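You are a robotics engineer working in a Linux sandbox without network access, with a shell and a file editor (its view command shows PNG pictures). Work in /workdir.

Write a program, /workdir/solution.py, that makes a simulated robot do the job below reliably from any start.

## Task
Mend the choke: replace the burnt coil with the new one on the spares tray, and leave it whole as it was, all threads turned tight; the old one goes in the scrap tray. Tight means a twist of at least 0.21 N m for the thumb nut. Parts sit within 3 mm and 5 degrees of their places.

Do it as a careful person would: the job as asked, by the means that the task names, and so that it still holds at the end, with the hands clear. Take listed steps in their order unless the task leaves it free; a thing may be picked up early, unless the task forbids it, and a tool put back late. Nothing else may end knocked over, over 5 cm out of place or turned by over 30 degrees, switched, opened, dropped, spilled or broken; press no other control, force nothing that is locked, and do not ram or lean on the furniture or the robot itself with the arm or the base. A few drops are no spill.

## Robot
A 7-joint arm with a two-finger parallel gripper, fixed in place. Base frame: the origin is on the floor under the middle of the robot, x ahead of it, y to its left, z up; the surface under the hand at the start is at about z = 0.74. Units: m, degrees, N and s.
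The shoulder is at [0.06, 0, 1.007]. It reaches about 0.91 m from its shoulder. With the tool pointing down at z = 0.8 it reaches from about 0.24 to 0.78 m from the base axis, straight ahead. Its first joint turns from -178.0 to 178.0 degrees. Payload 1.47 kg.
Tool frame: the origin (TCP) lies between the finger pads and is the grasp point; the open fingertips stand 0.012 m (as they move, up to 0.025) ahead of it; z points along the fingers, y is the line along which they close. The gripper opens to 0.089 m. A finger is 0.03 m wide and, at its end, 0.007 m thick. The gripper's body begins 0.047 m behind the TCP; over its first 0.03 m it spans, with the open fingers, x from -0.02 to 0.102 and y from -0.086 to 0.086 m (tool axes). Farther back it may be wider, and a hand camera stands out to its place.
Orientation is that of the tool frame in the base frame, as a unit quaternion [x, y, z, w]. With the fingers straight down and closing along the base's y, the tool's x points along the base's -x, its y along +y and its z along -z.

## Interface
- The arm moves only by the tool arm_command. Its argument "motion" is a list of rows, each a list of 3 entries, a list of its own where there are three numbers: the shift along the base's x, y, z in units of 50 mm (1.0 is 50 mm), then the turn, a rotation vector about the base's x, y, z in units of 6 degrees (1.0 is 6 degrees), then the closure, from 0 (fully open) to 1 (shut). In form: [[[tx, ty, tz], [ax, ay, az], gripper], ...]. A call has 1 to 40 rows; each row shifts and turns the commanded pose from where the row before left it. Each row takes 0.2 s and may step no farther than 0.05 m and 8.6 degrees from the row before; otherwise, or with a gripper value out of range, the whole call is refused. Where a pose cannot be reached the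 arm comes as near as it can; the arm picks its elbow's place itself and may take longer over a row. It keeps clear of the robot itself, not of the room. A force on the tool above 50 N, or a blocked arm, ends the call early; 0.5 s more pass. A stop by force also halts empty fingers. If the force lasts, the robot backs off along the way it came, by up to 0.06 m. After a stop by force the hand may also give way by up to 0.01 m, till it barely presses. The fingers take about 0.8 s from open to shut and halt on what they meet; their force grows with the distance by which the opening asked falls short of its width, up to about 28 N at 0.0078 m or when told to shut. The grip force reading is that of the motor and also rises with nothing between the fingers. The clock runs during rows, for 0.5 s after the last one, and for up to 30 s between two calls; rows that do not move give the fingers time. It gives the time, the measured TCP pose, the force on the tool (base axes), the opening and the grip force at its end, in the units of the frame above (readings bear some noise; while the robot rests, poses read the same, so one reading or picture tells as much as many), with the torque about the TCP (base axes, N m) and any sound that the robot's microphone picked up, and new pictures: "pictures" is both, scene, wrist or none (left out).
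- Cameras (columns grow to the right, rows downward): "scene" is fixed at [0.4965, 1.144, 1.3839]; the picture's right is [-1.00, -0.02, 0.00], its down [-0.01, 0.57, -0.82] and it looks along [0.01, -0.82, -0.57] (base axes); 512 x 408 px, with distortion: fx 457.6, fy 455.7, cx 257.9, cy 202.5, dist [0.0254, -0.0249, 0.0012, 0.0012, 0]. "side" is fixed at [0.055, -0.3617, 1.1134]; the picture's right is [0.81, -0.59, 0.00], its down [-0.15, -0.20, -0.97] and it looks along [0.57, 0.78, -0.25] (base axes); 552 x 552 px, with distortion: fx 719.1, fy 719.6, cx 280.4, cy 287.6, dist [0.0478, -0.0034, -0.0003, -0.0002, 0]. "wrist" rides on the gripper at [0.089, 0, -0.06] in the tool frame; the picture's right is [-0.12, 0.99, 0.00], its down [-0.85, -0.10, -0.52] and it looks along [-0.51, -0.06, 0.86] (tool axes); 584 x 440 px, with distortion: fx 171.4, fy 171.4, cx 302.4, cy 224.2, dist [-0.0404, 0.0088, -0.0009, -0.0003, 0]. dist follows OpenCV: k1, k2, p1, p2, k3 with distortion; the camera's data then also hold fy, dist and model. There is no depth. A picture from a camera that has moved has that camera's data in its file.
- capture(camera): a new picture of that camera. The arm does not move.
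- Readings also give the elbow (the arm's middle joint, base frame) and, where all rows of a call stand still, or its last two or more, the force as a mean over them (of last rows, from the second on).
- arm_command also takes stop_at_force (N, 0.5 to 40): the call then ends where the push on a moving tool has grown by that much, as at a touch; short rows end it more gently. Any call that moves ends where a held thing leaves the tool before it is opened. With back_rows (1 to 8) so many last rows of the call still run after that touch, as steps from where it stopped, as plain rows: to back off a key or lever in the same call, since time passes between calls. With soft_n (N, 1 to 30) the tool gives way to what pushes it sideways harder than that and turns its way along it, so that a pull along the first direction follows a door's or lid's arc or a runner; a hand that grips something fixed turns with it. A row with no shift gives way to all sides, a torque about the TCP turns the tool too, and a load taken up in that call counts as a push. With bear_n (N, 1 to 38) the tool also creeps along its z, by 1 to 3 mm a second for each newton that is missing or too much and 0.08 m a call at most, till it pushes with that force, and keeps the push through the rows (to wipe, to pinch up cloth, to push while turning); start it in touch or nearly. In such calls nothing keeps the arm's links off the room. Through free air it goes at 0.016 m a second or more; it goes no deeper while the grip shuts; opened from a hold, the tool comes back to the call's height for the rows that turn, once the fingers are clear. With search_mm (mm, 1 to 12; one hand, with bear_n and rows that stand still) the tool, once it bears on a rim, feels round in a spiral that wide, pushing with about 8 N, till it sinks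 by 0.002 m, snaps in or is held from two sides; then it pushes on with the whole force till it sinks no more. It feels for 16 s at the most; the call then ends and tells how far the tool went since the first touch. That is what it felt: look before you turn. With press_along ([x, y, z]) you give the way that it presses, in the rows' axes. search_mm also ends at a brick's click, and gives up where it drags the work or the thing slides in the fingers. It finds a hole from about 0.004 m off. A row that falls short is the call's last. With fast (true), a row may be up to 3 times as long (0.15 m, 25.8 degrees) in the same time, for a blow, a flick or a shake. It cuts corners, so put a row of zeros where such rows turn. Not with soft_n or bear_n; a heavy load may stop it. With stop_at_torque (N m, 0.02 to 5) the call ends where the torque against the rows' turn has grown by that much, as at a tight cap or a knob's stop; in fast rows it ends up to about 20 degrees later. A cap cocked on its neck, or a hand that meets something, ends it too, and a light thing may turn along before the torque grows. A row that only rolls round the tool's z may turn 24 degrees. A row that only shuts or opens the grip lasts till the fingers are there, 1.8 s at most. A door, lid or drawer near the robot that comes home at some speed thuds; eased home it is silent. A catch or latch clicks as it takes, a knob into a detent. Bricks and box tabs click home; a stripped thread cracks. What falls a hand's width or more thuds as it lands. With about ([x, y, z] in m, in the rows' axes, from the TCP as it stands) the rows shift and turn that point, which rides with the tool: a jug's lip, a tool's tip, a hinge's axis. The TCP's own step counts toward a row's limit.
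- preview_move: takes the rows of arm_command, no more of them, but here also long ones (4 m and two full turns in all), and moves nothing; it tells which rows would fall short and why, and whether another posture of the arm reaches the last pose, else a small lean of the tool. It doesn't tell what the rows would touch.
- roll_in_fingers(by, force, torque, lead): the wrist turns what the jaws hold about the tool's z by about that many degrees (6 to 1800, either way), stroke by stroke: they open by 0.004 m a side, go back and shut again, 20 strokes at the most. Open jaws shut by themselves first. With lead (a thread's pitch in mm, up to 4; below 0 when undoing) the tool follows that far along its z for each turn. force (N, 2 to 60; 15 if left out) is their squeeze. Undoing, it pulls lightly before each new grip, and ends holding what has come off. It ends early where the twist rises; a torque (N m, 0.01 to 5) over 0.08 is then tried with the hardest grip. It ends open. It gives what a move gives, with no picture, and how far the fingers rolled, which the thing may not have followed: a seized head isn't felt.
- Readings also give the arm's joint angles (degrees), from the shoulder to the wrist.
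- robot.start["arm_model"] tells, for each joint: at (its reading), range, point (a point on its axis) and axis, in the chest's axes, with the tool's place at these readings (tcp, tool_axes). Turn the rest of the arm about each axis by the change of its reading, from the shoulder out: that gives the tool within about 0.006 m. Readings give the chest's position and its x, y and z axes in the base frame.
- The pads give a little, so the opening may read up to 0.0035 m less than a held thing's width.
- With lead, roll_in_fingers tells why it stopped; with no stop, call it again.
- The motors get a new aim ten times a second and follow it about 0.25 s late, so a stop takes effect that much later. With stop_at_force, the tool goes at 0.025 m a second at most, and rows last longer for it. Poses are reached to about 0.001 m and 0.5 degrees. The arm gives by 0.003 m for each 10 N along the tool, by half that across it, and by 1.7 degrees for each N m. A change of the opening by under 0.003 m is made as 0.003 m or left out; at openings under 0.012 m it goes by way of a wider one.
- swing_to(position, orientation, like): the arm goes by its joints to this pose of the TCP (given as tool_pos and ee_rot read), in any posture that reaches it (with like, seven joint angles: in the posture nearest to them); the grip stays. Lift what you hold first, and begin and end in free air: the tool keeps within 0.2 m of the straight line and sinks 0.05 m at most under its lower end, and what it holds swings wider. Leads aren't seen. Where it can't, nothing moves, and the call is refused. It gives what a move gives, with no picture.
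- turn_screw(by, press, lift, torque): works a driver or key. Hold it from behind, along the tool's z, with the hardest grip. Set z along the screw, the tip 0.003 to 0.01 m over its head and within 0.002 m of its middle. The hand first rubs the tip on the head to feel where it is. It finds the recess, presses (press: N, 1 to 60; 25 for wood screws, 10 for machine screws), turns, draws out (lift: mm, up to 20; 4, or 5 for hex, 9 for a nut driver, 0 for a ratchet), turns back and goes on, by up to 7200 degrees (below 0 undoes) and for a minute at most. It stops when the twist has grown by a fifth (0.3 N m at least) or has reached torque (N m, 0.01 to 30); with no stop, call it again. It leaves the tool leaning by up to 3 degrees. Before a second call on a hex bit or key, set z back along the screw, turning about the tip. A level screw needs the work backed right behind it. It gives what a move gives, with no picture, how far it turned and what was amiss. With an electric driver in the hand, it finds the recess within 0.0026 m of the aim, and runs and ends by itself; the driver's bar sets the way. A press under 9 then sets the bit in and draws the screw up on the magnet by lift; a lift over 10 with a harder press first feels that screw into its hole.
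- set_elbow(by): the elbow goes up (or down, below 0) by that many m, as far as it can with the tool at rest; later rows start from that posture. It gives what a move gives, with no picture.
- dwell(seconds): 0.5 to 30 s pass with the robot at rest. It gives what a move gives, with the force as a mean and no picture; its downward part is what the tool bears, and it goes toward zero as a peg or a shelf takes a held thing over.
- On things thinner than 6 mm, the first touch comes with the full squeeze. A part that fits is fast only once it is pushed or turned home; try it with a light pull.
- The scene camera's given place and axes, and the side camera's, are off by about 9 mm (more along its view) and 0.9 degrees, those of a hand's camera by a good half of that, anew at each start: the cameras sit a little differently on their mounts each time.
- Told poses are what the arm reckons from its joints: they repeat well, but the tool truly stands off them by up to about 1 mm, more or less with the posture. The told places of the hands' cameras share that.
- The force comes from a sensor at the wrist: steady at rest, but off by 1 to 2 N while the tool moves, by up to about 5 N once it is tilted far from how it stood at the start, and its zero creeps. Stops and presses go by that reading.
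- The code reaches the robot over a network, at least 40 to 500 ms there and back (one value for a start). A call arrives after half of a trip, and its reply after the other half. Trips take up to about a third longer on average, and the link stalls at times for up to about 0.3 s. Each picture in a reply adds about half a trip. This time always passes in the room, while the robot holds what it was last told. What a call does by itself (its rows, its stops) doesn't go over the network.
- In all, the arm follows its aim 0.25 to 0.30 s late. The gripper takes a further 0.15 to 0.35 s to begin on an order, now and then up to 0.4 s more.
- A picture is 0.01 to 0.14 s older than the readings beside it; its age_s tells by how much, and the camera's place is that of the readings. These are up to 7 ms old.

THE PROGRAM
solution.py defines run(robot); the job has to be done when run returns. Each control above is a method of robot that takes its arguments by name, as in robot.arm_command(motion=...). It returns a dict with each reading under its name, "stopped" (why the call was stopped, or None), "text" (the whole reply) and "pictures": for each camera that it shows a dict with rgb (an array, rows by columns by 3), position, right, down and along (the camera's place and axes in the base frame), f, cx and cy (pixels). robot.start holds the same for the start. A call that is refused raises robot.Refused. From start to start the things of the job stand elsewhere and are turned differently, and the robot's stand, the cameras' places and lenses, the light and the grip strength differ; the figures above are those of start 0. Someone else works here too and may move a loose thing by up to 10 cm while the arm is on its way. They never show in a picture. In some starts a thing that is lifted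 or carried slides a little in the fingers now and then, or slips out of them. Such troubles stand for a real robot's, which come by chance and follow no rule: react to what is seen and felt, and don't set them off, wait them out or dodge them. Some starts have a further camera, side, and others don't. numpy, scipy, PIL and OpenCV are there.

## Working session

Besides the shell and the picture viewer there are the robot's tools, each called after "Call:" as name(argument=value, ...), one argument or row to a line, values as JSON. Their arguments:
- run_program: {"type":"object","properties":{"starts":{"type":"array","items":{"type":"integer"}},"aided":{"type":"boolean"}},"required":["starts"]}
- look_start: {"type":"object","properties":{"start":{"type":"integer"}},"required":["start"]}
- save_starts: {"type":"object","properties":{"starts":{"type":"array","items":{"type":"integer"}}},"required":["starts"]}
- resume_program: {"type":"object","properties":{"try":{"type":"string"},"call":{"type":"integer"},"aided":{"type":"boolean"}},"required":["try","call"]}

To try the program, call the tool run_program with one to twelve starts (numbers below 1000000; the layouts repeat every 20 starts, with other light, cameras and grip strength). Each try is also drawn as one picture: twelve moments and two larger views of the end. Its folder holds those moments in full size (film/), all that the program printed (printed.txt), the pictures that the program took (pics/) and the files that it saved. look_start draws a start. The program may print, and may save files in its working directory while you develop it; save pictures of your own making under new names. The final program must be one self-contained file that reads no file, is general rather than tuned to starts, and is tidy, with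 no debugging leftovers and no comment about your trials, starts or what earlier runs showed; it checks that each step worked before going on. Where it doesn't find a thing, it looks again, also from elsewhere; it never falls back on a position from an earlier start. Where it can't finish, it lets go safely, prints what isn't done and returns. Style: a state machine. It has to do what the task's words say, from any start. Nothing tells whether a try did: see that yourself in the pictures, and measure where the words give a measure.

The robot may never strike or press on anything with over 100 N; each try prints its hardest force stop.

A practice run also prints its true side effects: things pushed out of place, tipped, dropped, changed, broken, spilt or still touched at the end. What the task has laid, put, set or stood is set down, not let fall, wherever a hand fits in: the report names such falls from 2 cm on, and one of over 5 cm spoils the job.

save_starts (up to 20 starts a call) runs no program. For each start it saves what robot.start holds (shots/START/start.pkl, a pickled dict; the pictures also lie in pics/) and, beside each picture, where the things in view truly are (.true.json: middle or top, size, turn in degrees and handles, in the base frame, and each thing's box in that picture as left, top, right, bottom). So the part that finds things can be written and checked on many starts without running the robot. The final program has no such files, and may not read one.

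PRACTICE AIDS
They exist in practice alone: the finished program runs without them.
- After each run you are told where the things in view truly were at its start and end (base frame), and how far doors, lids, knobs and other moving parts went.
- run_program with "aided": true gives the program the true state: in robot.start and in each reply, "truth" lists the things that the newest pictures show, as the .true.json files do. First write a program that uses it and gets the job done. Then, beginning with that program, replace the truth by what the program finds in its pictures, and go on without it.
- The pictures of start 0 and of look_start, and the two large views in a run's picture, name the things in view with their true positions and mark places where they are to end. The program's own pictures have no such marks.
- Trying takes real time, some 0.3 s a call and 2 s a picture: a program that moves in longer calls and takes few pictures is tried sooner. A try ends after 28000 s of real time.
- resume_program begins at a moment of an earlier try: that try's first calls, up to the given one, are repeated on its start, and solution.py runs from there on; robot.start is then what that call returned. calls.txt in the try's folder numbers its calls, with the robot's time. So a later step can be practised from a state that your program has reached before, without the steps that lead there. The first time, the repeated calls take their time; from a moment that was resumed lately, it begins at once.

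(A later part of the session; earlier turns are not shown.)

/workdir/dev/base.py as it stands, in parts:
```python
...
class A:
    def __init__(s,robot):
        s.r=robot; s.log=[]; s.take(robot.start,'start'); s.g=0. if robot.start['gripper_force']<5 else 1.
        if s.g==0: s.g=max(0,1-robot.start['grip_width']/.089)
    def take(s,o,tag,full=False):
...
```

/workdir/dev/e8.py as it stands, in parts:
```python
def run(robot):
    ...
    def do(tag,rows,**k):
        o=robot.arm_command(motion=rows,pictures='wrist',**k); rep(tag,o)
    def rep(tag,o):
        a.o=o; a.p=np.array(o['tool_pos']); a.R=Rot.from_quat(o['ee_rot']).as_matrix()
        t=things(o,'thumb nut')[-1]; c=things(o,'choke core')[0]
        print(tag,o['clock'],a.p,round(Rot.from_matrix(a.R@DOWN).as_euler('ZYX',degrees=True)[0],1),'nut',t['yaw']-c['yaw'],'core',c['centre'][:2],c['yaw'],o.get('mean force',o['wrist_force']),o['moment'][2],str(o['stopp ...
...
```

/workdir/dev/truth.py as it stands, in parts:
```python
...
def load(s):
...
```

```bash
cd /workdir
mkdir -p src; cat > src/10_model.py <<'E'
"""Mend the choke: swap its burnt coil for the spare one.

Parts are found by their colours and then measured by fitting their edges to
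the hand camera's pictures. A state machine takes the choke apart and builds
it up again, and checks every step by sight and by feel.
"""
from dataclasses import dataclass, field, replace

import cv2
import numpy as np
from scipy import ndimage
from scipy.spatial.transform import Rotation

MM = 0.001
UP = np.array([0.0, 0.0, 1.0])

# The choke's proportions in mm; its true size is measured as one scale factor.
LEG_X = 35.0
PLATE_TOP, COIL_SEAT, YOKE_SEAT, NUT_SEAT, STUD_TOP = 8.0, 30.0, 82.0, 100.0, 112.0
COIL_WIDTH, COIL_HEIGHT = 50.0, 48.0
YOKE_WIDTH, YOKE_HEIGHT = 26.0, 18.0
NUT_WIDTH, NUT_HEIGHT = 28.0, 15.0


# ---------------------------------------------------------------- geometry

def turn(rotvec):
    """Rotation matrix of a rotation vector in degrees."""
    return Rotation.from_rotvec(rotvec, degrees=True).as_matrix()


def turn_z(angle):
    return turn(UP * angle)


def rotvec_of(matrix):
    return Rotation.from_matrix(matrix).as_rotvec(degrees=True)


def wrap(angle, period=360.0):
    return (angle + period / 2) % period - period / 2


def length(vector):
    return np.linalg.norm(vector, axis=-1)


def at_height(point, z):
    return np.array([point[0], point[1], z])


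def ramp(value, low, high):
    return np.clip((value - low) / (high - low), 0.0, 1.0)


def segment(start, end, step=3.0):
    """Samples of a straight edge; a row is a point and its tangent."""
    start, end = np.array(start, float), np.array(end, float)
    span = length(end - start)
    tangent = (end - start) / span
    along = np.linspace(2.0, span - 2.0, max(2, int(span / step)))
    return np.hstack([start + along[:, None] * tangent, np.tile(tangent, (len(along), 1))])


def corners(half_x, half_y, z, x=0.0):
    return [(x + a * half_x, b * half_y, z) for a, b in ((1, 1), (-1, 1), (-1, -1), (1, -1))]


def rectangle(half_x, half_y, z, x=0.0, step=3.0):
    points = corners(half_x, half_y, z, x)
    return np.vstack([segment(points[i - 1], points[i], step) for i in range(4)])


def uprights(half_x, half_y, low, high, x=0.0):
    ends = zip(corners(half_x, half_y, low, x), corners(half_x, half_y, high, x))
    return np.vstack([segment(a, b) for a, b in ends])


def circle(radius, z, x=0.0, count=24):
    angle = np.linspace(0, 2 * np.pi, count, endpoint=False)
    cos, sin, zero = np.cos(angle), np.sin(angle), np.zeros(count)
    return np.column_stack([x + radius * cos, radius * sin, z + zero, -sin, cos, zero])


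# ---------------------------------------------------------------- models

@dataclass(frozen=True)
class Solid:
    """A box, or the upright cylinder that fits into it."""
    low: np.ndarray
    high: np.ndarray
    is_round: bool = False

    def hides(self, points, eye):
        """Which of the points the solid hides from the eye."""
        skin = 0.3
        ray = eye - points + 1e-9
        to_low, to_high = (self.low + skin - points) / ray, (self.high - skin - points) / ray
        enter = np.minimum(to_low, to_high).max(axis=1)
        leave = np.maximum(to_low, to_high).min(axis=1)
        if self.is_round:
            radius = (self.high[0] - self.low[0]) / 2 - skin
            offset, flat = (points - (self.low + self.high) / 2)[:, :2], ray[:, :2]
            nearest = -(offset * flat).sum(axis=1) / length(flat) ** 2
            miss = length(offset + nearest[:, None] * flat)
            half = np.sqrt(np.maximum(radius ** 2 - miss ** 2, 0)) / length(flat)
            enter, leave = np.maximum(enter, nearest - half), np.minimum(leave, nearest + half)
        return np.maximum(enter, 0) < np.minimum(leave, 1)

    def distance(self, points):
        """Signed distance of the points from the solid's box."""
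        outside = np.maximum(self.low - points, points - self.high)
        return length(np.maximum(outside, 0)) + np.minimum(outside.max(axis=-1), 0)


def box(half_x, half_y, low, high, x=0.0, y=0.0):
    return Solid(np.array([x - half_x, y - half_y, low]), np.array([x + half_x, y + half_y, high]))


def cylinder(radius, low, high, x=0.0):
    return replace(box(radius, radius, low, high, x), is_round=True)


@dataclass(frozen=True)
class Shape:
    """A thing's model, in mm from the middle of its foot.

    edges are fitted exactly, loose_edges belong to parts with some play.
    patches are (colour, samples) pairs; the first one faces upward.
    """
    solids: list
    edges: np.ndarray = field(default_factory=lambda: np.zeros((0, 6)))
    patches: list = field(default_factory=list)
    symmetry: float = 360.0
    loose_edges: np.ndarray = field(default_factory=lambda: np.zeros((0, 6)))

    def shifted(self, x, z):
        by = np.array([x, 0, z, 0, 0, 0])
        solids = [replace(s, low=s.low + by[:3], high=s.high + by[:3]) for s in self.solids]
        return Shape(solids, self.edges + by, [(c, p + by) for c, p in self.patches])

    def among(self, colour, samples):
        """The same shape with the colour that is expected round it."""
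        return replace(self, patches=self.patches + [(colour, samples)])


def coil_shape(flange, tape):
    half, bore, top = COIL_WIDTH / 2, 15.0, COIL_HEIGHT
    band = np.vstack([rectangle(23.5, 23.5, z, step=9) for z in (17, 24, 31)])
    return Shape(
        solids=[box(half, half, top - 2, top), box(23, 23, 2, top - 2), box(half, half, 0, 2)],
        edges=np.vstack([rectangle(half, half, top), rectangle(bore, bore, top)]),
        patches=[(flange, rectangle(20, 20, top, step=12)), (tape, band)],
        symmetry=90.0)


GOOD_COIL = coil_shape("white", "yellow")
BURNT_COIL = coil_shape("dull", "dull")

NUT = Shape(
    solids=[cylinder(NUT_WIDTH / 2, 5, NUT_HEIGHT), cylinder(9, 0, 5)],
    edges=np.vstack([circle(NUT_WIDTH / 2, NUT_HEIGHT, count=48), circle(4.2, NUT_HEIGHT)]),
    patches=[("yellow", circle(9.5, NUT_HEIGHT, count=10))],
    symmetry=0.0)

YOKE = Shape(
    solids=[box(48, YOKE_WIDTH / 2, 0, YOKE_HEIGHT)],
    edges=np.vstack([rectangle(48, YOKE_WIDTH / 2, z) for z in (0, YOKE_HEIGHT)]
                    + [uprights(48, YOKE_WIDTH / 2, 0, YOKE_HEIGHT)]
                    + [circle(5, YOKE_HEIGHT, x, 36) for x in (-LEG_X, LEG_X)]),
    patches=[("hole", circle(2, YOKE_HEIGHT, x, 5)) for x in (-LEG_X, LEG_X)]
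    + [("steel", rectangle(20, 7, YOKE_HEIGHT, step=8))],
    symmetry=180.0)

CORE = Shape(
    solids=[box(75, 42, 0, PLATE_TOP), box(48, 13, PLATE_TOP, COIL_SEAT)]
    + [box(13, 13, COIL_SEAT, YOKE_SEAT, x) for x in (-LEG_X, LEG_X)]
    + [cylinder(4, YOKE_SEAT, STUD_TOP, x) for x in (-LEG_X, LEG_X)],
    edges=np.vstack([rectangle(75, 42, PLATE_TOP, step=5)]
                    + [rectangle(13, 13, YOKE_SEAT, x) for x in (-LEG_X, LEG_X)]
                    + [uprights(13, 13, COIL_SEAT, YOKE_SEAT, x) for x in (-LEG_X, LEG_X)]),
    patches=[("plate", rectangle(70, 37, PLATE_TOP, step=10))])

SCRAP_TRAY = Shape(
    solids=[box(69, 65, 0, 4)]
    + [box(2, 65, 4, 28, x=x) for x in (-67, 67)] + [box(69, 2, 4, 28, y=y) for y in (-63, 63)],
    patches=[("red", rectangle(30, 30, 28, step=25)), ("red", rectangle(60, 56, 28, step=10)),
             ("bench", rectangle(82, 78, 14, step=10))],
    symmetry=180.0)


def choke_shape(mounted):
    """The core with the given (shape, x, z) parts on it; the burnt coil's leg is at +x."""
    parts = [(shape is NUT, shape.shifted(x, z))
             for shape, x, z in sorted(mounted, key=lambda item: -item[2])]
    patches = [patch for _, part in parts for patch in part.patches if patch[0] != "hole"]
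    return Shape(
        solids=CORE.solids + [solid for _, part in parts for solid in part.solids],
        edges=np.vstack([CORE.edges] + [part.edges for firm, part in parts if firm]),
        loose_edges=np.vstack([part.edges for firm, part in parts if not firm]),
        patches=patches + CORE.patches + [("bench", rectangle(92, 58, 0, step=15))])


@dataclass(frozen=True)
class Body:
    """A shape at a place in the base frame."""
    shape: Shape
    position: np.ndarray
    axes: np.ndarray = field(default_factory=lambda: np.eye(3))
    scale: float = 1.0

    @property
    def yaw(self):
        return np.degrees(np.arctan2(self.axes[1, 0], self.axes[0, 0]))

    @property
    def tilt(self):
        return np.degrees(np.arccos(np.clip(self.axes[2, 2], -1, 1)))

    def to_world(self, points):
        return self.position + np.asarray(points) @ self.axes.T * (self.scale * MM)

    def to_local(self, points):
        return (points - self.position) @ self.axes / (self.scale * MM)

    def changed(self, by):
        """Shifted (mm), turned (degrees) and grown (per cent) by seven numbers."""
        return Body(self.shape, self.position + by[:3] * MM, turn(by[3:6]) @ self.axes,
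                    self.scale * (1 + by[6] / 100))

    def hides(self, points, eye):
        points, eye = self.to_local(points), self.to_local(eye)
        return np.any([solid.hides(points, eye) for solid in self.shape.solids], axis=0)

    def distance(self, points):
        points = self.to_local(points)
        return np.min([s.distance(points) for s in self.shape.solids], axis=0) * self.scale * MM


def tip_ahead(opening):
    """How far the fingertips stand ahead of the TCP; the fingers swing on links."""
    return np.sqrt(0.055 ** 2 - (opening / 2 - 0.009) ** 2) - 0.030


def hand_body(position, axes, opening):
    """What of the hand can stand in its own camera's view."""
    half, tip = opening / 2 / MM, tip_ahead(opening) / MM
    solids = [box(30, 50, -150, -44)]
    for side in (-1, 1):
        solids += [box(17, 5.5, tip - 48, tip + 2, y=side * (half + 3.5)),
                   box(12, 8, tip - 60, tip - 8, y=side * (half + 8)),
                   box(20, 26, -90, tip - 44, y=side * (half + 22))]
    return Body(Shape(solids), position, axes)
E
cat > src/20_vision.py <<'E'


# ---------------------------------------------------------------- vision

class View:
    """A picture with its camera.

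    mount corrects the camera's told place: a shift (mm) and a turn (degrees)
    in its own axes. blockers are bodies that may hide what is looked for.
    """

    def __init__(self, picture, mount=np.zeros(6), blockers=()):
        self.rgb = np.asarray(picture["rgb"], np.float32)
        self.told_eye = np.asarray(picture["position"], float)
        self.told_axes = np.column_stack([picture[key] for key in ("right", "down", "along")])
        self.focus = np.array([picture["f"], picture.get("fy", picture["f"])])
        self.centre = np.array([picture["cx"], picture["cy"]])
        self.distortion = picture.get("dist", np.zeros(5))
        self.mount = mount
        self.blockers = list(blockers)
        self.smooth = cv2.GaussianBlur(self.rgb, (0, 0), 0.7)
        self.colours = colour_maps(self.smooth)

    @property
    def eye(self):
        return self.told_eye + self.told_axes @ self.mount[:3] * MM

    def project(self, points, mount=None):
        """Pixels of the points; far outside the picture if they are out of the lens's field."""
        mount = self.mount if mount is None else mount
        seen = ((points - self.told_eye) @ self.told_axes - mount[:3] * MM) @ turn(mount[3:])
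        depth = np.maximum(seen[..., 2], 1e-4)
        x, y = seen[..., 0] / depth, seen[..., 1] / depth
        k1, k2, p1, p2, k3 = self.distortion
        r2 = x * x + y * y
        radial = 1 + r2 * (k1 + r2 * (k2 + r2 * k3))
        bent = np.stack([x * radial + 2 * p1 * x * y + p2 * (r2 + 2 * x * x),
                         y * radial + 2 * p2 * x * y + p1 * (r2 + 2 * y * y)], axis=-1)
        return np.where((r2 < 4.0)[..., None], bent * self.focus + self.centre, -1000.0)

    def contains(self, pixels):
        rows, columns = self.rgb.shape[:2]
        return np.all((pixels > 2) & (pixels < (columns - 3, rows - 3)), axis=-1)

    def unhidden(self, points, *bodies):
        hidden = np.zeros(len(points), bool)
        for body in (*bodies, *self.blockers):
            hidden |= body.hides(points, self.eye)
        return ~hidden

    def sees(self, points, *bodies):
        return self.contains(self.project(points)) & self.unhidden(points, *bodies)


def sample(image, pixels):
    """The image's values at a two-dimensional array of pixels."""
    return cv2.remap(image, pixels.astype(np.float32), None, cv2.INTER_LINEAR,
                     borderMode=cv2.BORDER_REPLICATE)


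def colour_maps(rgb):
    """How much each pixel looks like each of the job's materials, from 0 to 1."""
    red, green, blue = np.moveaxis(rgb, 2, 0)
    brightest, darkest = rgb.max(axis=2) + 10, rgb.min(axis=2)
    coolness = (np.maximum(green, blue) - red) / brightest
    level = np.median(brightest[coolness > np.percentile(coolness, 70) - 1e-6])
    yellow = (ramp((np.minimum(red, green) - blue) / brightest, 0.2, 0.36)
              * ramp(red / (green + 1), 0.8, 0.95))
    is_red = ramp((red - np.maximum(green, blue)) / brightest, 0.3, 0.45)
    plain = (1 - yellow) * (1 - is_red)
    grey = (1 - ramp(coolness, 0.16, 0.32)) * plain
    around = cv2.morphologyEx(brightest, cv2.MORPH_CLOSE, np.ones((31, 31), np.uint8))
    return {
        "yellow": yellow,
        "red": is_red,
        "white": grey * ramp(darkest / level, 0.7, 1.05),
        "dull": grey * (1 - ramp(darkest / level, 0.75, 1.1)),
        "steel": grey * (1 - 0.7 * ramp(darkest / level, 1.0, 1.5)),
        "hole": ramp(1 - brightest / around, 0.2, 0.5) * plain,
        "bench": ramp(coolness, 0.06, 0.18),
        "plate": ramp(coolness, 0.06, 0.18) * ramp((blue - green) / brightest, -0.05, 0.15),
    }


def colour_match(view, body, shifts=np.zeros((1, 3))):
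    """How well the picture's colours agree with the body, for each shift of it."""
    logs = []
    for colour, samples in body.shape.patches:
        points = body.to_world(samples[:, :3])
        points = points[view.unhidden(points, body)]
        agreement = np.full(len(shifts), 0.5)
        if len(points) >= 3:
            pixels = view.project(points + shifts[:, None])
            values = sample(view.colours[colour], pixels)
            agreement = np.where(view.contains(pixels), values, 0.4).mean(axis=1)
        logs.append(np.log(0.05 + 0.95 * agreement))
    return np.exp(np.mean(logs, axis=0))


def search(view, body, radius, yaw_range=180.0, step=0.004):
    """Places near the body, at its height, where the colours match it: (score, body), best first."""
    colour, samples = body.shape.patches[0]
    ticks = np.arange(-radius - 0.04, radius + 0.04, step)
    grid = np.stack(np.meshgrid(ticks, ticks, [0.0]), axis=-1)[:, :, 0]
    anchor = samples[:, :3].mean(axis=0)
    above = at_height(body.position, body.to_world(anchor)[2])
    pixels = view.project(above + grid)
    seen = sample(view.colours[colour], pixels) * view.contains(pixels)
    spread = 1 + 2 * round(length(samples[:, :3] - anchor).max() * MM / step)
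    spots = above + grid[ndimage.uniform_filter(seen, spread) > 0.25]
    cell_size = 0.15 * length(view.eye - above)
    _, cells = np.unique(np.round(spots / cell_size), axis=0, return_inverse=True)
    yaw_range = min(yaw_range, body.shape.symmetry / 2)
    found = []
    for cell in np.unique(cells):
        group = spots[cells.ravel() == cell]
        middle = group.mean(axis=0)
        for yaw in np.linspace(-yaw_range, yaw_range, 1 + int(yaw_range / 3)):
            trial = replace(body, axes=turn_z(yaw) @ body.axes)
            trial = replace(trial, position=trial.position + middle - trial.to_world(anchor))
            scores = colour_match(view, trial, group - middle)
            position = trial.position + group[scores.argmax()] - middle
            if length(position - body.position) < radius:
                found.append((scores.max(), replace(trial, position=position)))
    distinct = []
    for score, trial in sorted(found, key=lambda item: -item[0]):
        if len(distinct) < 4 and all(length(trial.position - b.position) > 0.02 for _, b in distinct):
            distinct.append((score, trial))
    return distinct


@dataclass
class Matches:
    """Edge samples of a body, each with the picture's edge that was found beside it."""
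    view: View
    points: np.ndarray
    pixels: np.ndarray
    normals: np.ndarray
    weights: np.ndarray

    def misses(self, body, mount=None):
        pixels = self.view.project(body.to_world(self.points), mount)
        return ((pixels - self.pixels) * self.normals).sum(axis=1)


def match_edges(view, body, reach):
    """Looks across each visible edge of the body, up to reach pixels, for a step in colour."""
    edges = np.vstack([body.shape.edges, body.shape.loose_edges])
    trust = np.where(np.arange(len(edges)) < len(body.shape.edges), 1.0, min(1.0, 0.03 * reach ** 2))
    visible = view.sees(body.to_world(edges[:, :3]), body)
    edges, trust = edges[visible], trust[visible]
    pixels = view.project(body.to_world(edges[:, :3]))
    if not len(edges):
        return Matches(view, edges[:, :3], pixels, pixels, trust)
    tangents = view.project(body.to_world(edges[:, :3] + 0.1 * edges[:, 3:])) - pixels
    tangents /= length(tangents)[:, None] + 1e-12
    normals = tangents[:, ::-1] * (1, -1)
    offsets = np.arange(-reach - 1, reach + 1.01, 0.5)
    across = pixels[:, None] + offsets[:, None] * normals[:, None]
    profile = np.mean([sample(view.smooth, across + k * tangents[:, None]) for k in (-1, 0, 1)], axis=0)
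    profile = np.sqrt(profile + 10)
    slope = length(profile[:, 2:] - profile[:, :-2])
    before, here, after = slope[:, :-2], slope[:, 1:-1], slope[:, 2:]
    offsets = offsets[2:-2]
    appeal = np.sqrt(here) * (here >= before) * (here > after) * np.exp(-(offsets / reach) ** 2)
    best = np.arange(len(edges)), appeal.argmax(axis=1)
    bend = np.minimum(before[best] - 2 * here[best] + after[best], -1e-6)
    offset = offsets[best[1]] + np.clip(0.25 * (before[best] - after[best]) / bend, -0.5, 0.5)
    weights = trust * ramp(here[best], 0.08, 0.4) * (appeal[best] > 0)
    return Matches(view, edges[:, :3], pixels + offset[:, None] * normals, normals, weights)


def least_squares(misses, weights, start, freedom, tolerance):
    """Robust Gauss-Newton; freedom is how far each value may be expected to lie from zero."""
    values, freedom = np.array(start, float), np.array(freedom, float)
    free = np.flatnonzero(freedom)
    for _ in range(4):
        now = misses(values)
        slopes = np.column_stack([(misses(values + 0.01 * np.eye(len(values))[i]) - now) / 0.01
                                  for i in free])
        weighted = slopes.T * (weights / (1 + (now / tolerance) ** 2) ** 2)
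        prior = 1 / freedom[free] ** 2
        values[free] -= np.linalg.solve(weighted @ slopes + np.diag(prior),
                                        weighted @ now + prior * values[free])
    return values


def fit(views, body, freedom, reaches=(8, 6, 4, 3, 2, 2)):
    """Moves the body until its edges lie on those in the pictures."""
    change = np.zeros(7)
    for reach in reaches:
        matches = [match_edges(view, body.changed(change), reach) for view in views]
        change = least_squares(
            lambda by: np.concatenate([m.misses(body.changed(by)) for m in matches]),
            np.concatenate([m.weights for m in matches]), change, freedom, 0.6 * reach)
    return body.changed(change)


def edge_support(view, body):
    """The share of the body's visible edges that the picture bears out."""
    matches = match_edges(view, body, 2)
    if len(matches.points) < 20:
        return 0.0
    return float(np.mean((np.abs(matches.misses(body)) < 1.2) & (matches.weights > 0)))


def locate(view, body, radius, freedom, yaw_range=180.0):
    """The body as the picture shows it within radius of its place, or None."""
    results = []
    for score, trial in search(view, body, radius, yaw_range, step=0.002):
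        if score > 0.35:
            trial = fit([view], trial, freedom)
            colours, edges = colour_match(view, trial)[0], edge_support(view, trial)
            if colours > 0.5 and edges > 0.5:
                results.append((colours * edges, trial))
    return max(results, key=lambda item: item[0])[1] if results else None


def calibrate(sightings):
    """One body and the camera's mount from (view, body) pairs taken from all sides."""
    views = [view for view, _ in sightings]
    first = sightings[0][1]
    matches = [match_edges(view, body, 2) for view, body in sightings]
    freedom = (30, 30, 30, 0, 0, 10, 10) + (4, 4, 4, 0.5, 0.5, 0.5)
    values = np.zeros(13)
    for tolerance in (30, 8, 2, 1, 1, 1):
        values = least_squares(
            lambda v: np.concatenate([m.misses(first.changed(v[:7]), v[7:]) for m in matches]),
            np.concatenate([m.weights for m in matches]), values, freedom, tolerance)
        for view in views:
            view.mount = values[7:]
        if tolerance <= 2:
            matches = [match_edges(view, first.changed(values[:7]), 2) for view in views]
    return first.changed(values[:7]), values[7:]
E
cat > dev/vis.py <<'E'
import sys,pickle,glob,time,types
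sys.path.insert(0,'/workdir/dev')
_m=types.ModuleType('sol'); sys.modules['sol']=_m
exec(compile(''.join(open(f).read() for f in sorted(glob.glob('/workdir/src/*.py'))),'sol','exec'),_m.__dict__)
from sol import *
np.set_printoptions(precision=4,suppress=True,linewidth=200)
WHOLE=choke_shape([(NUT,-35,100),(NUT,35,100),(YOKE,0,82),(GOOD_COIL,-35,30),(BURNT_COIL,35,30)])
def wview(o,mount=np.zeros(6)):
    return View(o['pictures']['wrist'],mount,[hand_body(np.array(o['tool_pos']),Rotation.from_quat(o['ee_rot']).as_matrix(),o['grip_width'])])
def draw(view,bodies,size=400,margin=12,text=None):
    if not isinstance(bodies,list): bodies=[bodies]
    P=[]
    for b in bodies:
        e=np.vstack([b.shape.edges,b.shape.loose_edges])
        if not len(e): e=np.vstack([p for c,p in b.shape.patches])
        w=b.to_world(e[:,:3]); P.append(view.project(w[view.sees(w,b)]))
    P=np.vstack(P)
    if not len(P): P=np.array([[0,0],[500,400.]])
    c=(P.min(0)+P.max(0))/2; h=(P.max(0)-P.min(0)).max()/2+margin; k=size/2/h
    M=np.array([[k,0,size/2-k*c[0]],[0,k,size/2-k*c[1]]])
    im=cv2.warpAffine(view.rgb[...,::-1].astype(np.uint8),M,(size,size),flags=cv2.INTER_CUBIC)
    for p in P: cv2.circle(im,tuple(np.round((p*k+M[:,2])*16).astype(int).tolist()),14,(255,0,255),-1,cv2.LINE_AA,4)
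    if text: cv2.putText(im,text,(3,16),0,.5,(0,255,255),1)
    return im
def sheet(ims,n,path='/workdir/view/a.png'):
    ims=list(ims)+[ims[0]*0]*(-len(ims)%n)
    cv2.imwrite(path,np.vstack([np.hstack(ims[i:i+n]) for i in range(0,len(ims),n)]))
E
cat > dev/t1.py <<'E'
from vis import *
L=pickle.load(open('/workdir/runs/002_start0/log.pkl','rb'))
S=[]
for o in L:
    if o['tag'].startswith('look'):
        t=time.time(); v=wview(o)
        b=locate(v,Body(WHOLE,np.array([.6,.36,.74])),.05,(10,10,15,0,0,10,5))
        print(o['tag'],b.position,b.yaw,b.scale,colour_match(v,b),edge_support(v,b),time.time()-t)
        S.append((v,b))
for sub in (S[::2],S[1::2],S):
    t=time.time(); b,m=calibrate(sub); print(b.position,b.yaw,b.scale,m,time.time()-t,b.to_world([[35,0,115],[-35,0,115]]).ravel())
sheet([draw(v,b,480) for v,_ in S[1:7]],3)
E
cd dev; python3 t1.py
```

```text
look0 [0.6017 0.3506 0.7477] -33.97173706064077 1.0208747471954502 [0.843] 0.9320843091334895 5.771187782287598
look-33 [0.6003 0.3557 0.7414] -33.1178013556394 1.0043722473391885 [0.7747] 0.5913461538461539 6.074198246002197
look-78 [0.617  0.3432 0.7352] -39.993215085755295 0.9886575485633515 [0.546] 0.5567685589519651 6.282840967178345
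look-123 [0.6106 0.3552 0.7471] -33.51937162384896 1.020786712678678 [0.8893] 0.8808290155440415 5.774522066116333
look-168 [0.6128 0.3518 0.747 ] -33.466893343485815 1.0213592536432914 [0.8642] 0.8732057416267942 6.063313007354736
look-213 [0.6117 0.3481 0.7467] -34.156221543352544 1.020024991521215 [0.6985] 0.8574821852731591 5.051287889480591
look-260 [0.6087 0.3453 0.7472] -34.151624053762326 1.020958068061429 [0.8178] 0.8708133971291866 4.720144987106323
look-303 [0.6029 0.3461 0.7408] -34.163626900530836 1.002124045586698 [0.9079] 0.6070528967254408 6.4377899169921875
[0.6074 0.3507 0.7381] -33.822748991284996 1.069026973004139 [-0.0318  2.2055  0.8248 -0.3184  0.1848  0.0886] 0.16272521018981934 [0.6385 0.3299 0.861  0.5764 0.3715 0.861 ]
[0.6067 0.3508 0.7297] -33.45762507461284 1.1065135857872828 [-0.8563  2.2568  0.2178  0.3733  0.4471  0.1714] 0.15774273872375488 [0.639  0.3294 0.8569 0.5743 0.3721 0.8569]
[0.607  0.3509 0.7285] -34.06615813163504 1.1059162138166343 [0.109  4.0374 1.4048 0.6029 0.159  0.1512] 0.3204023838043213 [0.6391 0.3292 0.8557 0.575  0.3725 0.8557]
```

View /workdir/view/a.png

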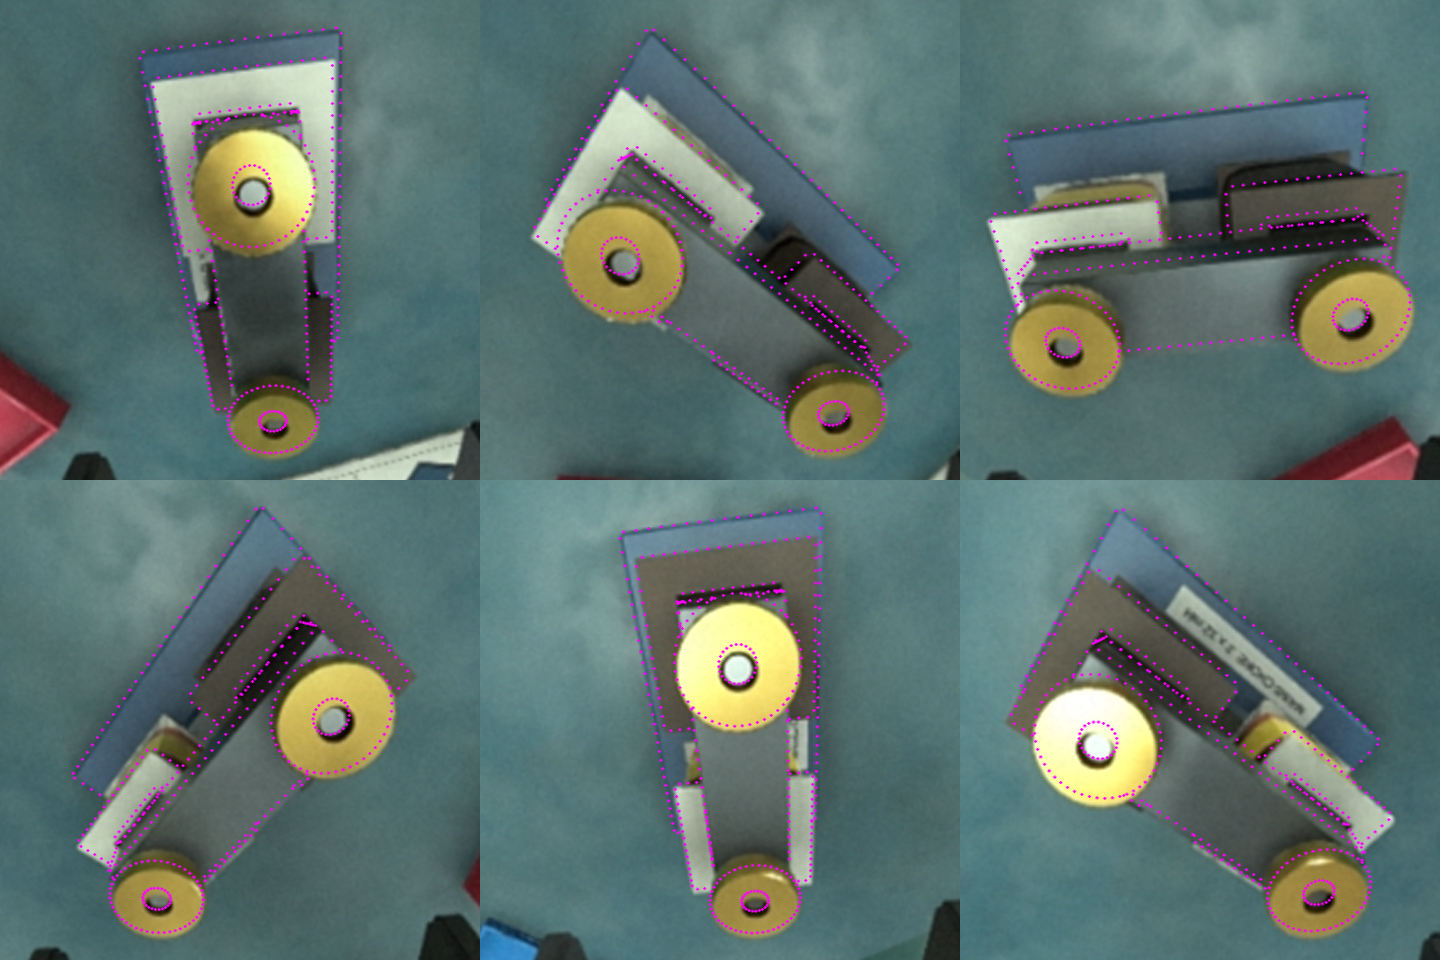

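```bash
cd /workdir && ls && ls dev src runs && cat src/10_model.py
```

```text
dev
pics
runs
shots
solution.py
src
start0
view
dev:
base.py
e1.py
e2.py
e3.py
e4.py
e5.py
e6.py
e7.py
e8.py
pr.sh
t1.py
truth.py
vis.py

runs:
002_start0
003_start0
004_start0
005_start0
006_start0
007_start0
008_start0
009_start0
010_start0
011_start0

src:
10_model.py
20_vision.py
"""Mend the choke: swap its burnt coil for the spare one.

Parts are found by their colours and then measured by fitting their edges to
the hand camera's pictures. A state machine takes the choke apart and builds
it up again, and checks every step by sight and by feel.
"""
from dataclasses import dataclass, field, replace

import cv2
import numpy as np
from scipy import ndimage
from scipy.spatial.transform import Rotation

MM = 0.001
UP = np.array([0.0, 0.0, 1.0])

# The choke's proportions in mm; its true size is measured as one scale factor.
LEG_X = 35.0
PLATE_TOP, COIL_SEAT, YOKE_SEAT, NUT_SEAT, STUD_TOP = 8.0, 30.0, 82.0, 100.0, 112.0
COIL_WIDTH, COIL_HEIGHT = 50.0, 48.0
YOKE_WIDTH, YOKE_HEIGHT = 26.0, 18.0
NUT_WIDTH, NUT_HEIGHT = 28.0, 15.0


# ---------------------------------------------------------------- geometry

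def turn(rotvec):
    """Rotation matrix of a rotation vector in degrees."""
    return Rotation.from_rotvec(rotvec, degrees=True).as_matrix()


def turn_z(angle):
    return turn(UP * angle)


def rotvec_of(matrix):
    return Rotation.from_matrix(matrix).as_rotvec(degrees=True)


def wrap(angle, period=360.0):
    return (angle + period / 2) % period - period / 2


def length(vector):
    return np.linalg.norm(vector, axis=-1)


def at_height(point, z):
    return np.array([point[0], point[1], z])


def ramp(value, low, high):
    return np.clip((value - low) / (high - low), 0.0, 1.0)


def segment(start, end, step=3.0):
    """Samples of a straight edge; a row is a point and its tangent."""
    start, end = np.array(start, float), np.array(end, float)
    span = length(end - start)
    tangent = (end - start) / span
    along = np.linspace(2.0, span - 2.0, max(2, int(span / step)))
    return np.hstack([start + along[:, None] * tangent, np.tile(tangent, (len(along), 1))])


def corners(half_x, half_y, z, x=0.0):
    return [(x + a * half_x, b * half_y, z) for a, b in ((1, 1), (-1, 1), (-1, -1), (1, -1))]


def rectangle(half_x, half_y, z, x=0.0, step=3.0):
    points = corners(half_x, half_y, z, x)
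    return np.vstack([segment(points[i - 1], points[i], step) for i in range(4)])


def uprights(half_x, half_y, low, high, x=0.0):
    ends = zip(corners(half_x, half_y, low, x), corners(half_x, half_y, high, x))
    return np.vstack([segment(a, b) for a, b in ends])


def circle(radius, z, x=0.0, count=24):
    angle = np.linspace(0, 2 * np.pi, count, endpoint=False)
    cos, sin, zero = np.cos(angle), np.sin(angle), np.zeros(count)
    return np.column_stack([x + radius * cos, radius * sin, z + zero, -sin, cos, zero])


# ---------------------------------------------------------------- models

@dataclass(frozen=True)
class Solid:
    """A box, or the upright cylinder that fits into it."""
    low: np.ndarray
    high: np.ndarray
    is_round: bool = False

    def hides(self, points, eye):
        """Which of the points the solid hides from the eye."""
        skin = 0.3
        ray = eye - points + 1e-9
        to_low, to_high = (self.low + skin - points) / ray, (self.high - skin - points) / ray
        enter = np.minimum(to_low, to_high).max(axis=1)
        leave = np.maximum(to_low, to_high).min(axis=1)
        if self.is_round:
            radius = (self.high[0] - self.low[0]) / 2 - skin
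            offset, flat = (points - (self.low + self.high) / 2)[:, :2], ray[:, :2]
            nearest = -(offset * flat).sum(axis=1) / length(flat) ** 2
            miss = length(offset + nearest[:, None] * flat)
            half = np.sqrt(np.maximum(radius ** 2 - miss ** 2, 0)) / length(flat)
            enter, leave = np.maximum(enter, nearest - half), np.minimum(leave, nearest + half)
        return np.maximum(enter, 0) < np.minimum(leave, 1)

    def distance(self, points):
        """Signed distance of the points from the solid's box."""
        outside = np.maximum(self.low - points, points - self.high)
        return length(np.maximum(outside, 0)) + np.minimum(outside.max(axis=-1), 0)


def box(half_x, half_y, low, high, x=0.0, y=0.0):
    return Solid(np.array([x - half_x, y - half_y, low]), np.array([x + half_x, y + half_y, high]))


def cylinder(radius, low, high, x=0.0):
    return replace(box(radius, radius, low, high, x), is_round=True)


@dataclass(frozen=True)
class Shape:
    """A thing's model, in mm from the middle of its foot.

    edges are fitted exactly, loose_edges belong to parts with some play.
    patches are (colour, samples) pairs; the first one faces upward.
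    """
    solids: list
    edges: np.ndarray = field(default_factory=lambda: np.zeros((0, 6)))
    patches: list = field(default_factory=list)
    symmetry: float = 360.0
    loose_edges: np.ndarray = field(default_factory=lambda: np.zeros((0, 6)))

    def shifted(self, x, z):
        by = np.array([x, 0, z, 0, 0, 0])
        solids = [replace(s, low=s.low + by[:3], high=s.high + by[:3]) for s in self.solids]
        return Shape(solids, self.edges + by, [(c, p + by) for c, p in self.patches])

    def among(self, colour, samples):
        """The same shape with the colour that is expected round it."""
        return replace(self, patches=self.patches + [(colour, samples)])


def coil_shape(flange, tape):
    half, bore, top = COIL_WIDTH / 2, 15.0, COIL_HEIGHT
    band = np.vstack([rectangle(23.5, 23.5, z, step=9) for z in (17, 24, 31)])
    return Shape(
        solids=[box(half, half, top - 2, top), box(23, 23, 2, top - 2), box(half, half, 0, 2)],
        edges=np.vstack([rectangle(half, half, top), rectangle(bore, bore, top)]),
        patches=[(flange, rectangle(20, 20, top, step=12)), (tape, band)],
        symmetry=90.0)


GOOD_COIL = coil_shape("white", "yellow")
BURNT_COIL = coil_shape("dull", "dull")

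NUT = Shape(
    solids=[cylinder(NUT_WIDTH / 2, 5, NUT_HEIGHT), cylinder(9, 0, 5)],
    edges=np.vstack([circle(NUT_WIDTH / 2, NUT_HEIGHT, count=48), circle(4.2, NUT_HEIGHT)]),
    patches=[("yellow", circle(9.5, NUT_HEIGHT, count=10))],
    symmetry=0.0)

YOKE = Shape(
    solids=[box(48, YOKE_WIDTH / 2, 0, YOKE_HEIGHT)],
    edges=np.vstack([rectangle(48, YOKE_WIDTH / 2, z) for z in (0, YOKE_HEIGHT)]
                    + [uprights(48, YOKE_WIDTH / 2, 0, YOKE_HEIGHT)]
                    + [circle(5, YOKE_HEIGHT, x, 36) for x in (-LEG_X, LEG_X)]),
    patches=[("hole", circle(2, YOKE_HEIGHT, x, 5)) for x in (-LEG_X, LEG_X)]
    + [("steel", rectangle(20, 7, YOKE_HEIGHT, step=8))],
    symmetry=180.0)

CORE = Shape(
    solids=[box(75, 42, 0, PLATE_TOP), box(48, 13, PLATE_TOP, COIL_SEAT)]
    + [box(13, 13, COIL_SEAT, YOKE_SEAT, x) for x in (-LEG_X, LEG_X)]
    + [cylinder(4, YOKE_SEAT, STUD_TOP, x) for x in (-LEG_X, LEG_X)],
    edges=np.vstack([rectangle(75, 42, PLATE_TOP, step=5)]
                    + [rectangle(13, 13, YOKE_SEAT, x) for x in (-LEG_X, LEG_X)]
                    + [uprights(13, 13, COIL_SEAT, YOKE_SEAT, x) for x in (-LEG_X, LEG_X)]),
    patches=[("plate", rectangle(70, 37, PLATE_TOP, step=10))])

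SCRAP_TRAY = Shape(
    solids=[box(69, 65, 0, 4)]
    + [box(2, 65, 4, 28, x=x) for x in (-67, 67)] + [box(69, 2, 4, 28, y=y) for y in (-63, 63)],
    patches=[("red", rectangle(30, 30, 28, step=25)), ("red", rectangle(60, 56, 28, step=10)),
             ("bench", rectangle(82, 78, 14, step=10))],
    symmetry=180.0)


def choke_shape(mounted):
    """The core with the given (shape, x, z) parts on it; the burnt coil's leg is at +x."""
    parts = [(shape is NUT, shape.shifted(x, z))
             for shape, x, z in sorted(mounted, key=lambda item: -item[2])]
    patches = [patch for _, part in parts for patch in part.patches if patch[0] != "hole"]
    return Shape(
        solids=CORE.solids + [solid for _, part in parts for solid in part.solids],
        edges=np.vstack([CORE.edges] + [part.edges for firm, part in parts if firm]),
        loose_edges=np.vstack([part.edges for firm, part in parts if not firm]),
        patches=patches + CORE.patches + [("bench", rectangle(92, 58, 0, step=15))])


@dataclass(frozen=True)
class Body:
    """A shape at a place in the base frame."""
    shape: Shape
    position: np.ndarray
    axes: np.ndarray = field(default_factory=lambda: np.eye(3))
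    scale: float = 1.0

    @property
    def yaw(self):
        return np.degrees(np.arctan2(self.axes[1, 0], self.axes[0, 0]))

    @property
    def tilt(self):
        return np.degrees(np.arccos(np.clip(self.axes[2, 2], -1, 1)))

    def to_world(self, points):
        return self.position + np.asarray(points) @ self.axes.T * (self.scale * MM)

    def to_local(self, points):
        return (points - self.position) @ self.axes / (self.scale * MM)

    def changed(self, by):
        """Shifted (mm), turned (degrees) and grown (per cent) by seven numbers."""
        return Body(self.shape, self.position + by[:3] * MM, turn(by[3:6]) @ self.axes,
                    self.scale * (1 + by[6] / 100))

    def hides(self, points, eye):
        points, eye = self.to_local(points), self.to_local(eye)
        return np.any([solid.hides(points, eye) for solid in self.shape.solids], axis=0)

    def distance(self, points):
        points = self.to_local(points)
        return np.min([s.distance(points) for s in self.shape.solids], axis=0) * self.scale * MM


def tip_ahead(opening):
    """How far the fingertips stand ahead of the TCP; the fingers swing on links."""
    return np.sqrt(0.055 ** 2 - (opening / 2 - 0.009) ** 2) - 0.030


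def hand_body(position, axes, opening):
    """What of the hand can stand in its own camera's view."""
    half, tip = opening / 2 / MM, tip_ahead(opening) / MM
    solids = [box(30, 50, -150, -44)]
    for side in (-1, 1):
        solids += [box(17, 5.5, tip - 48, tip + 2, y=side * (half + 3.5)),
                   box(12, 8, tip - 60, tip - 8, y=side * (half + 8)),
                   box(20, 26, -90, tip - 44, y=side * (half + 22))]
    return Body(Shape(solids), position, axes)
```

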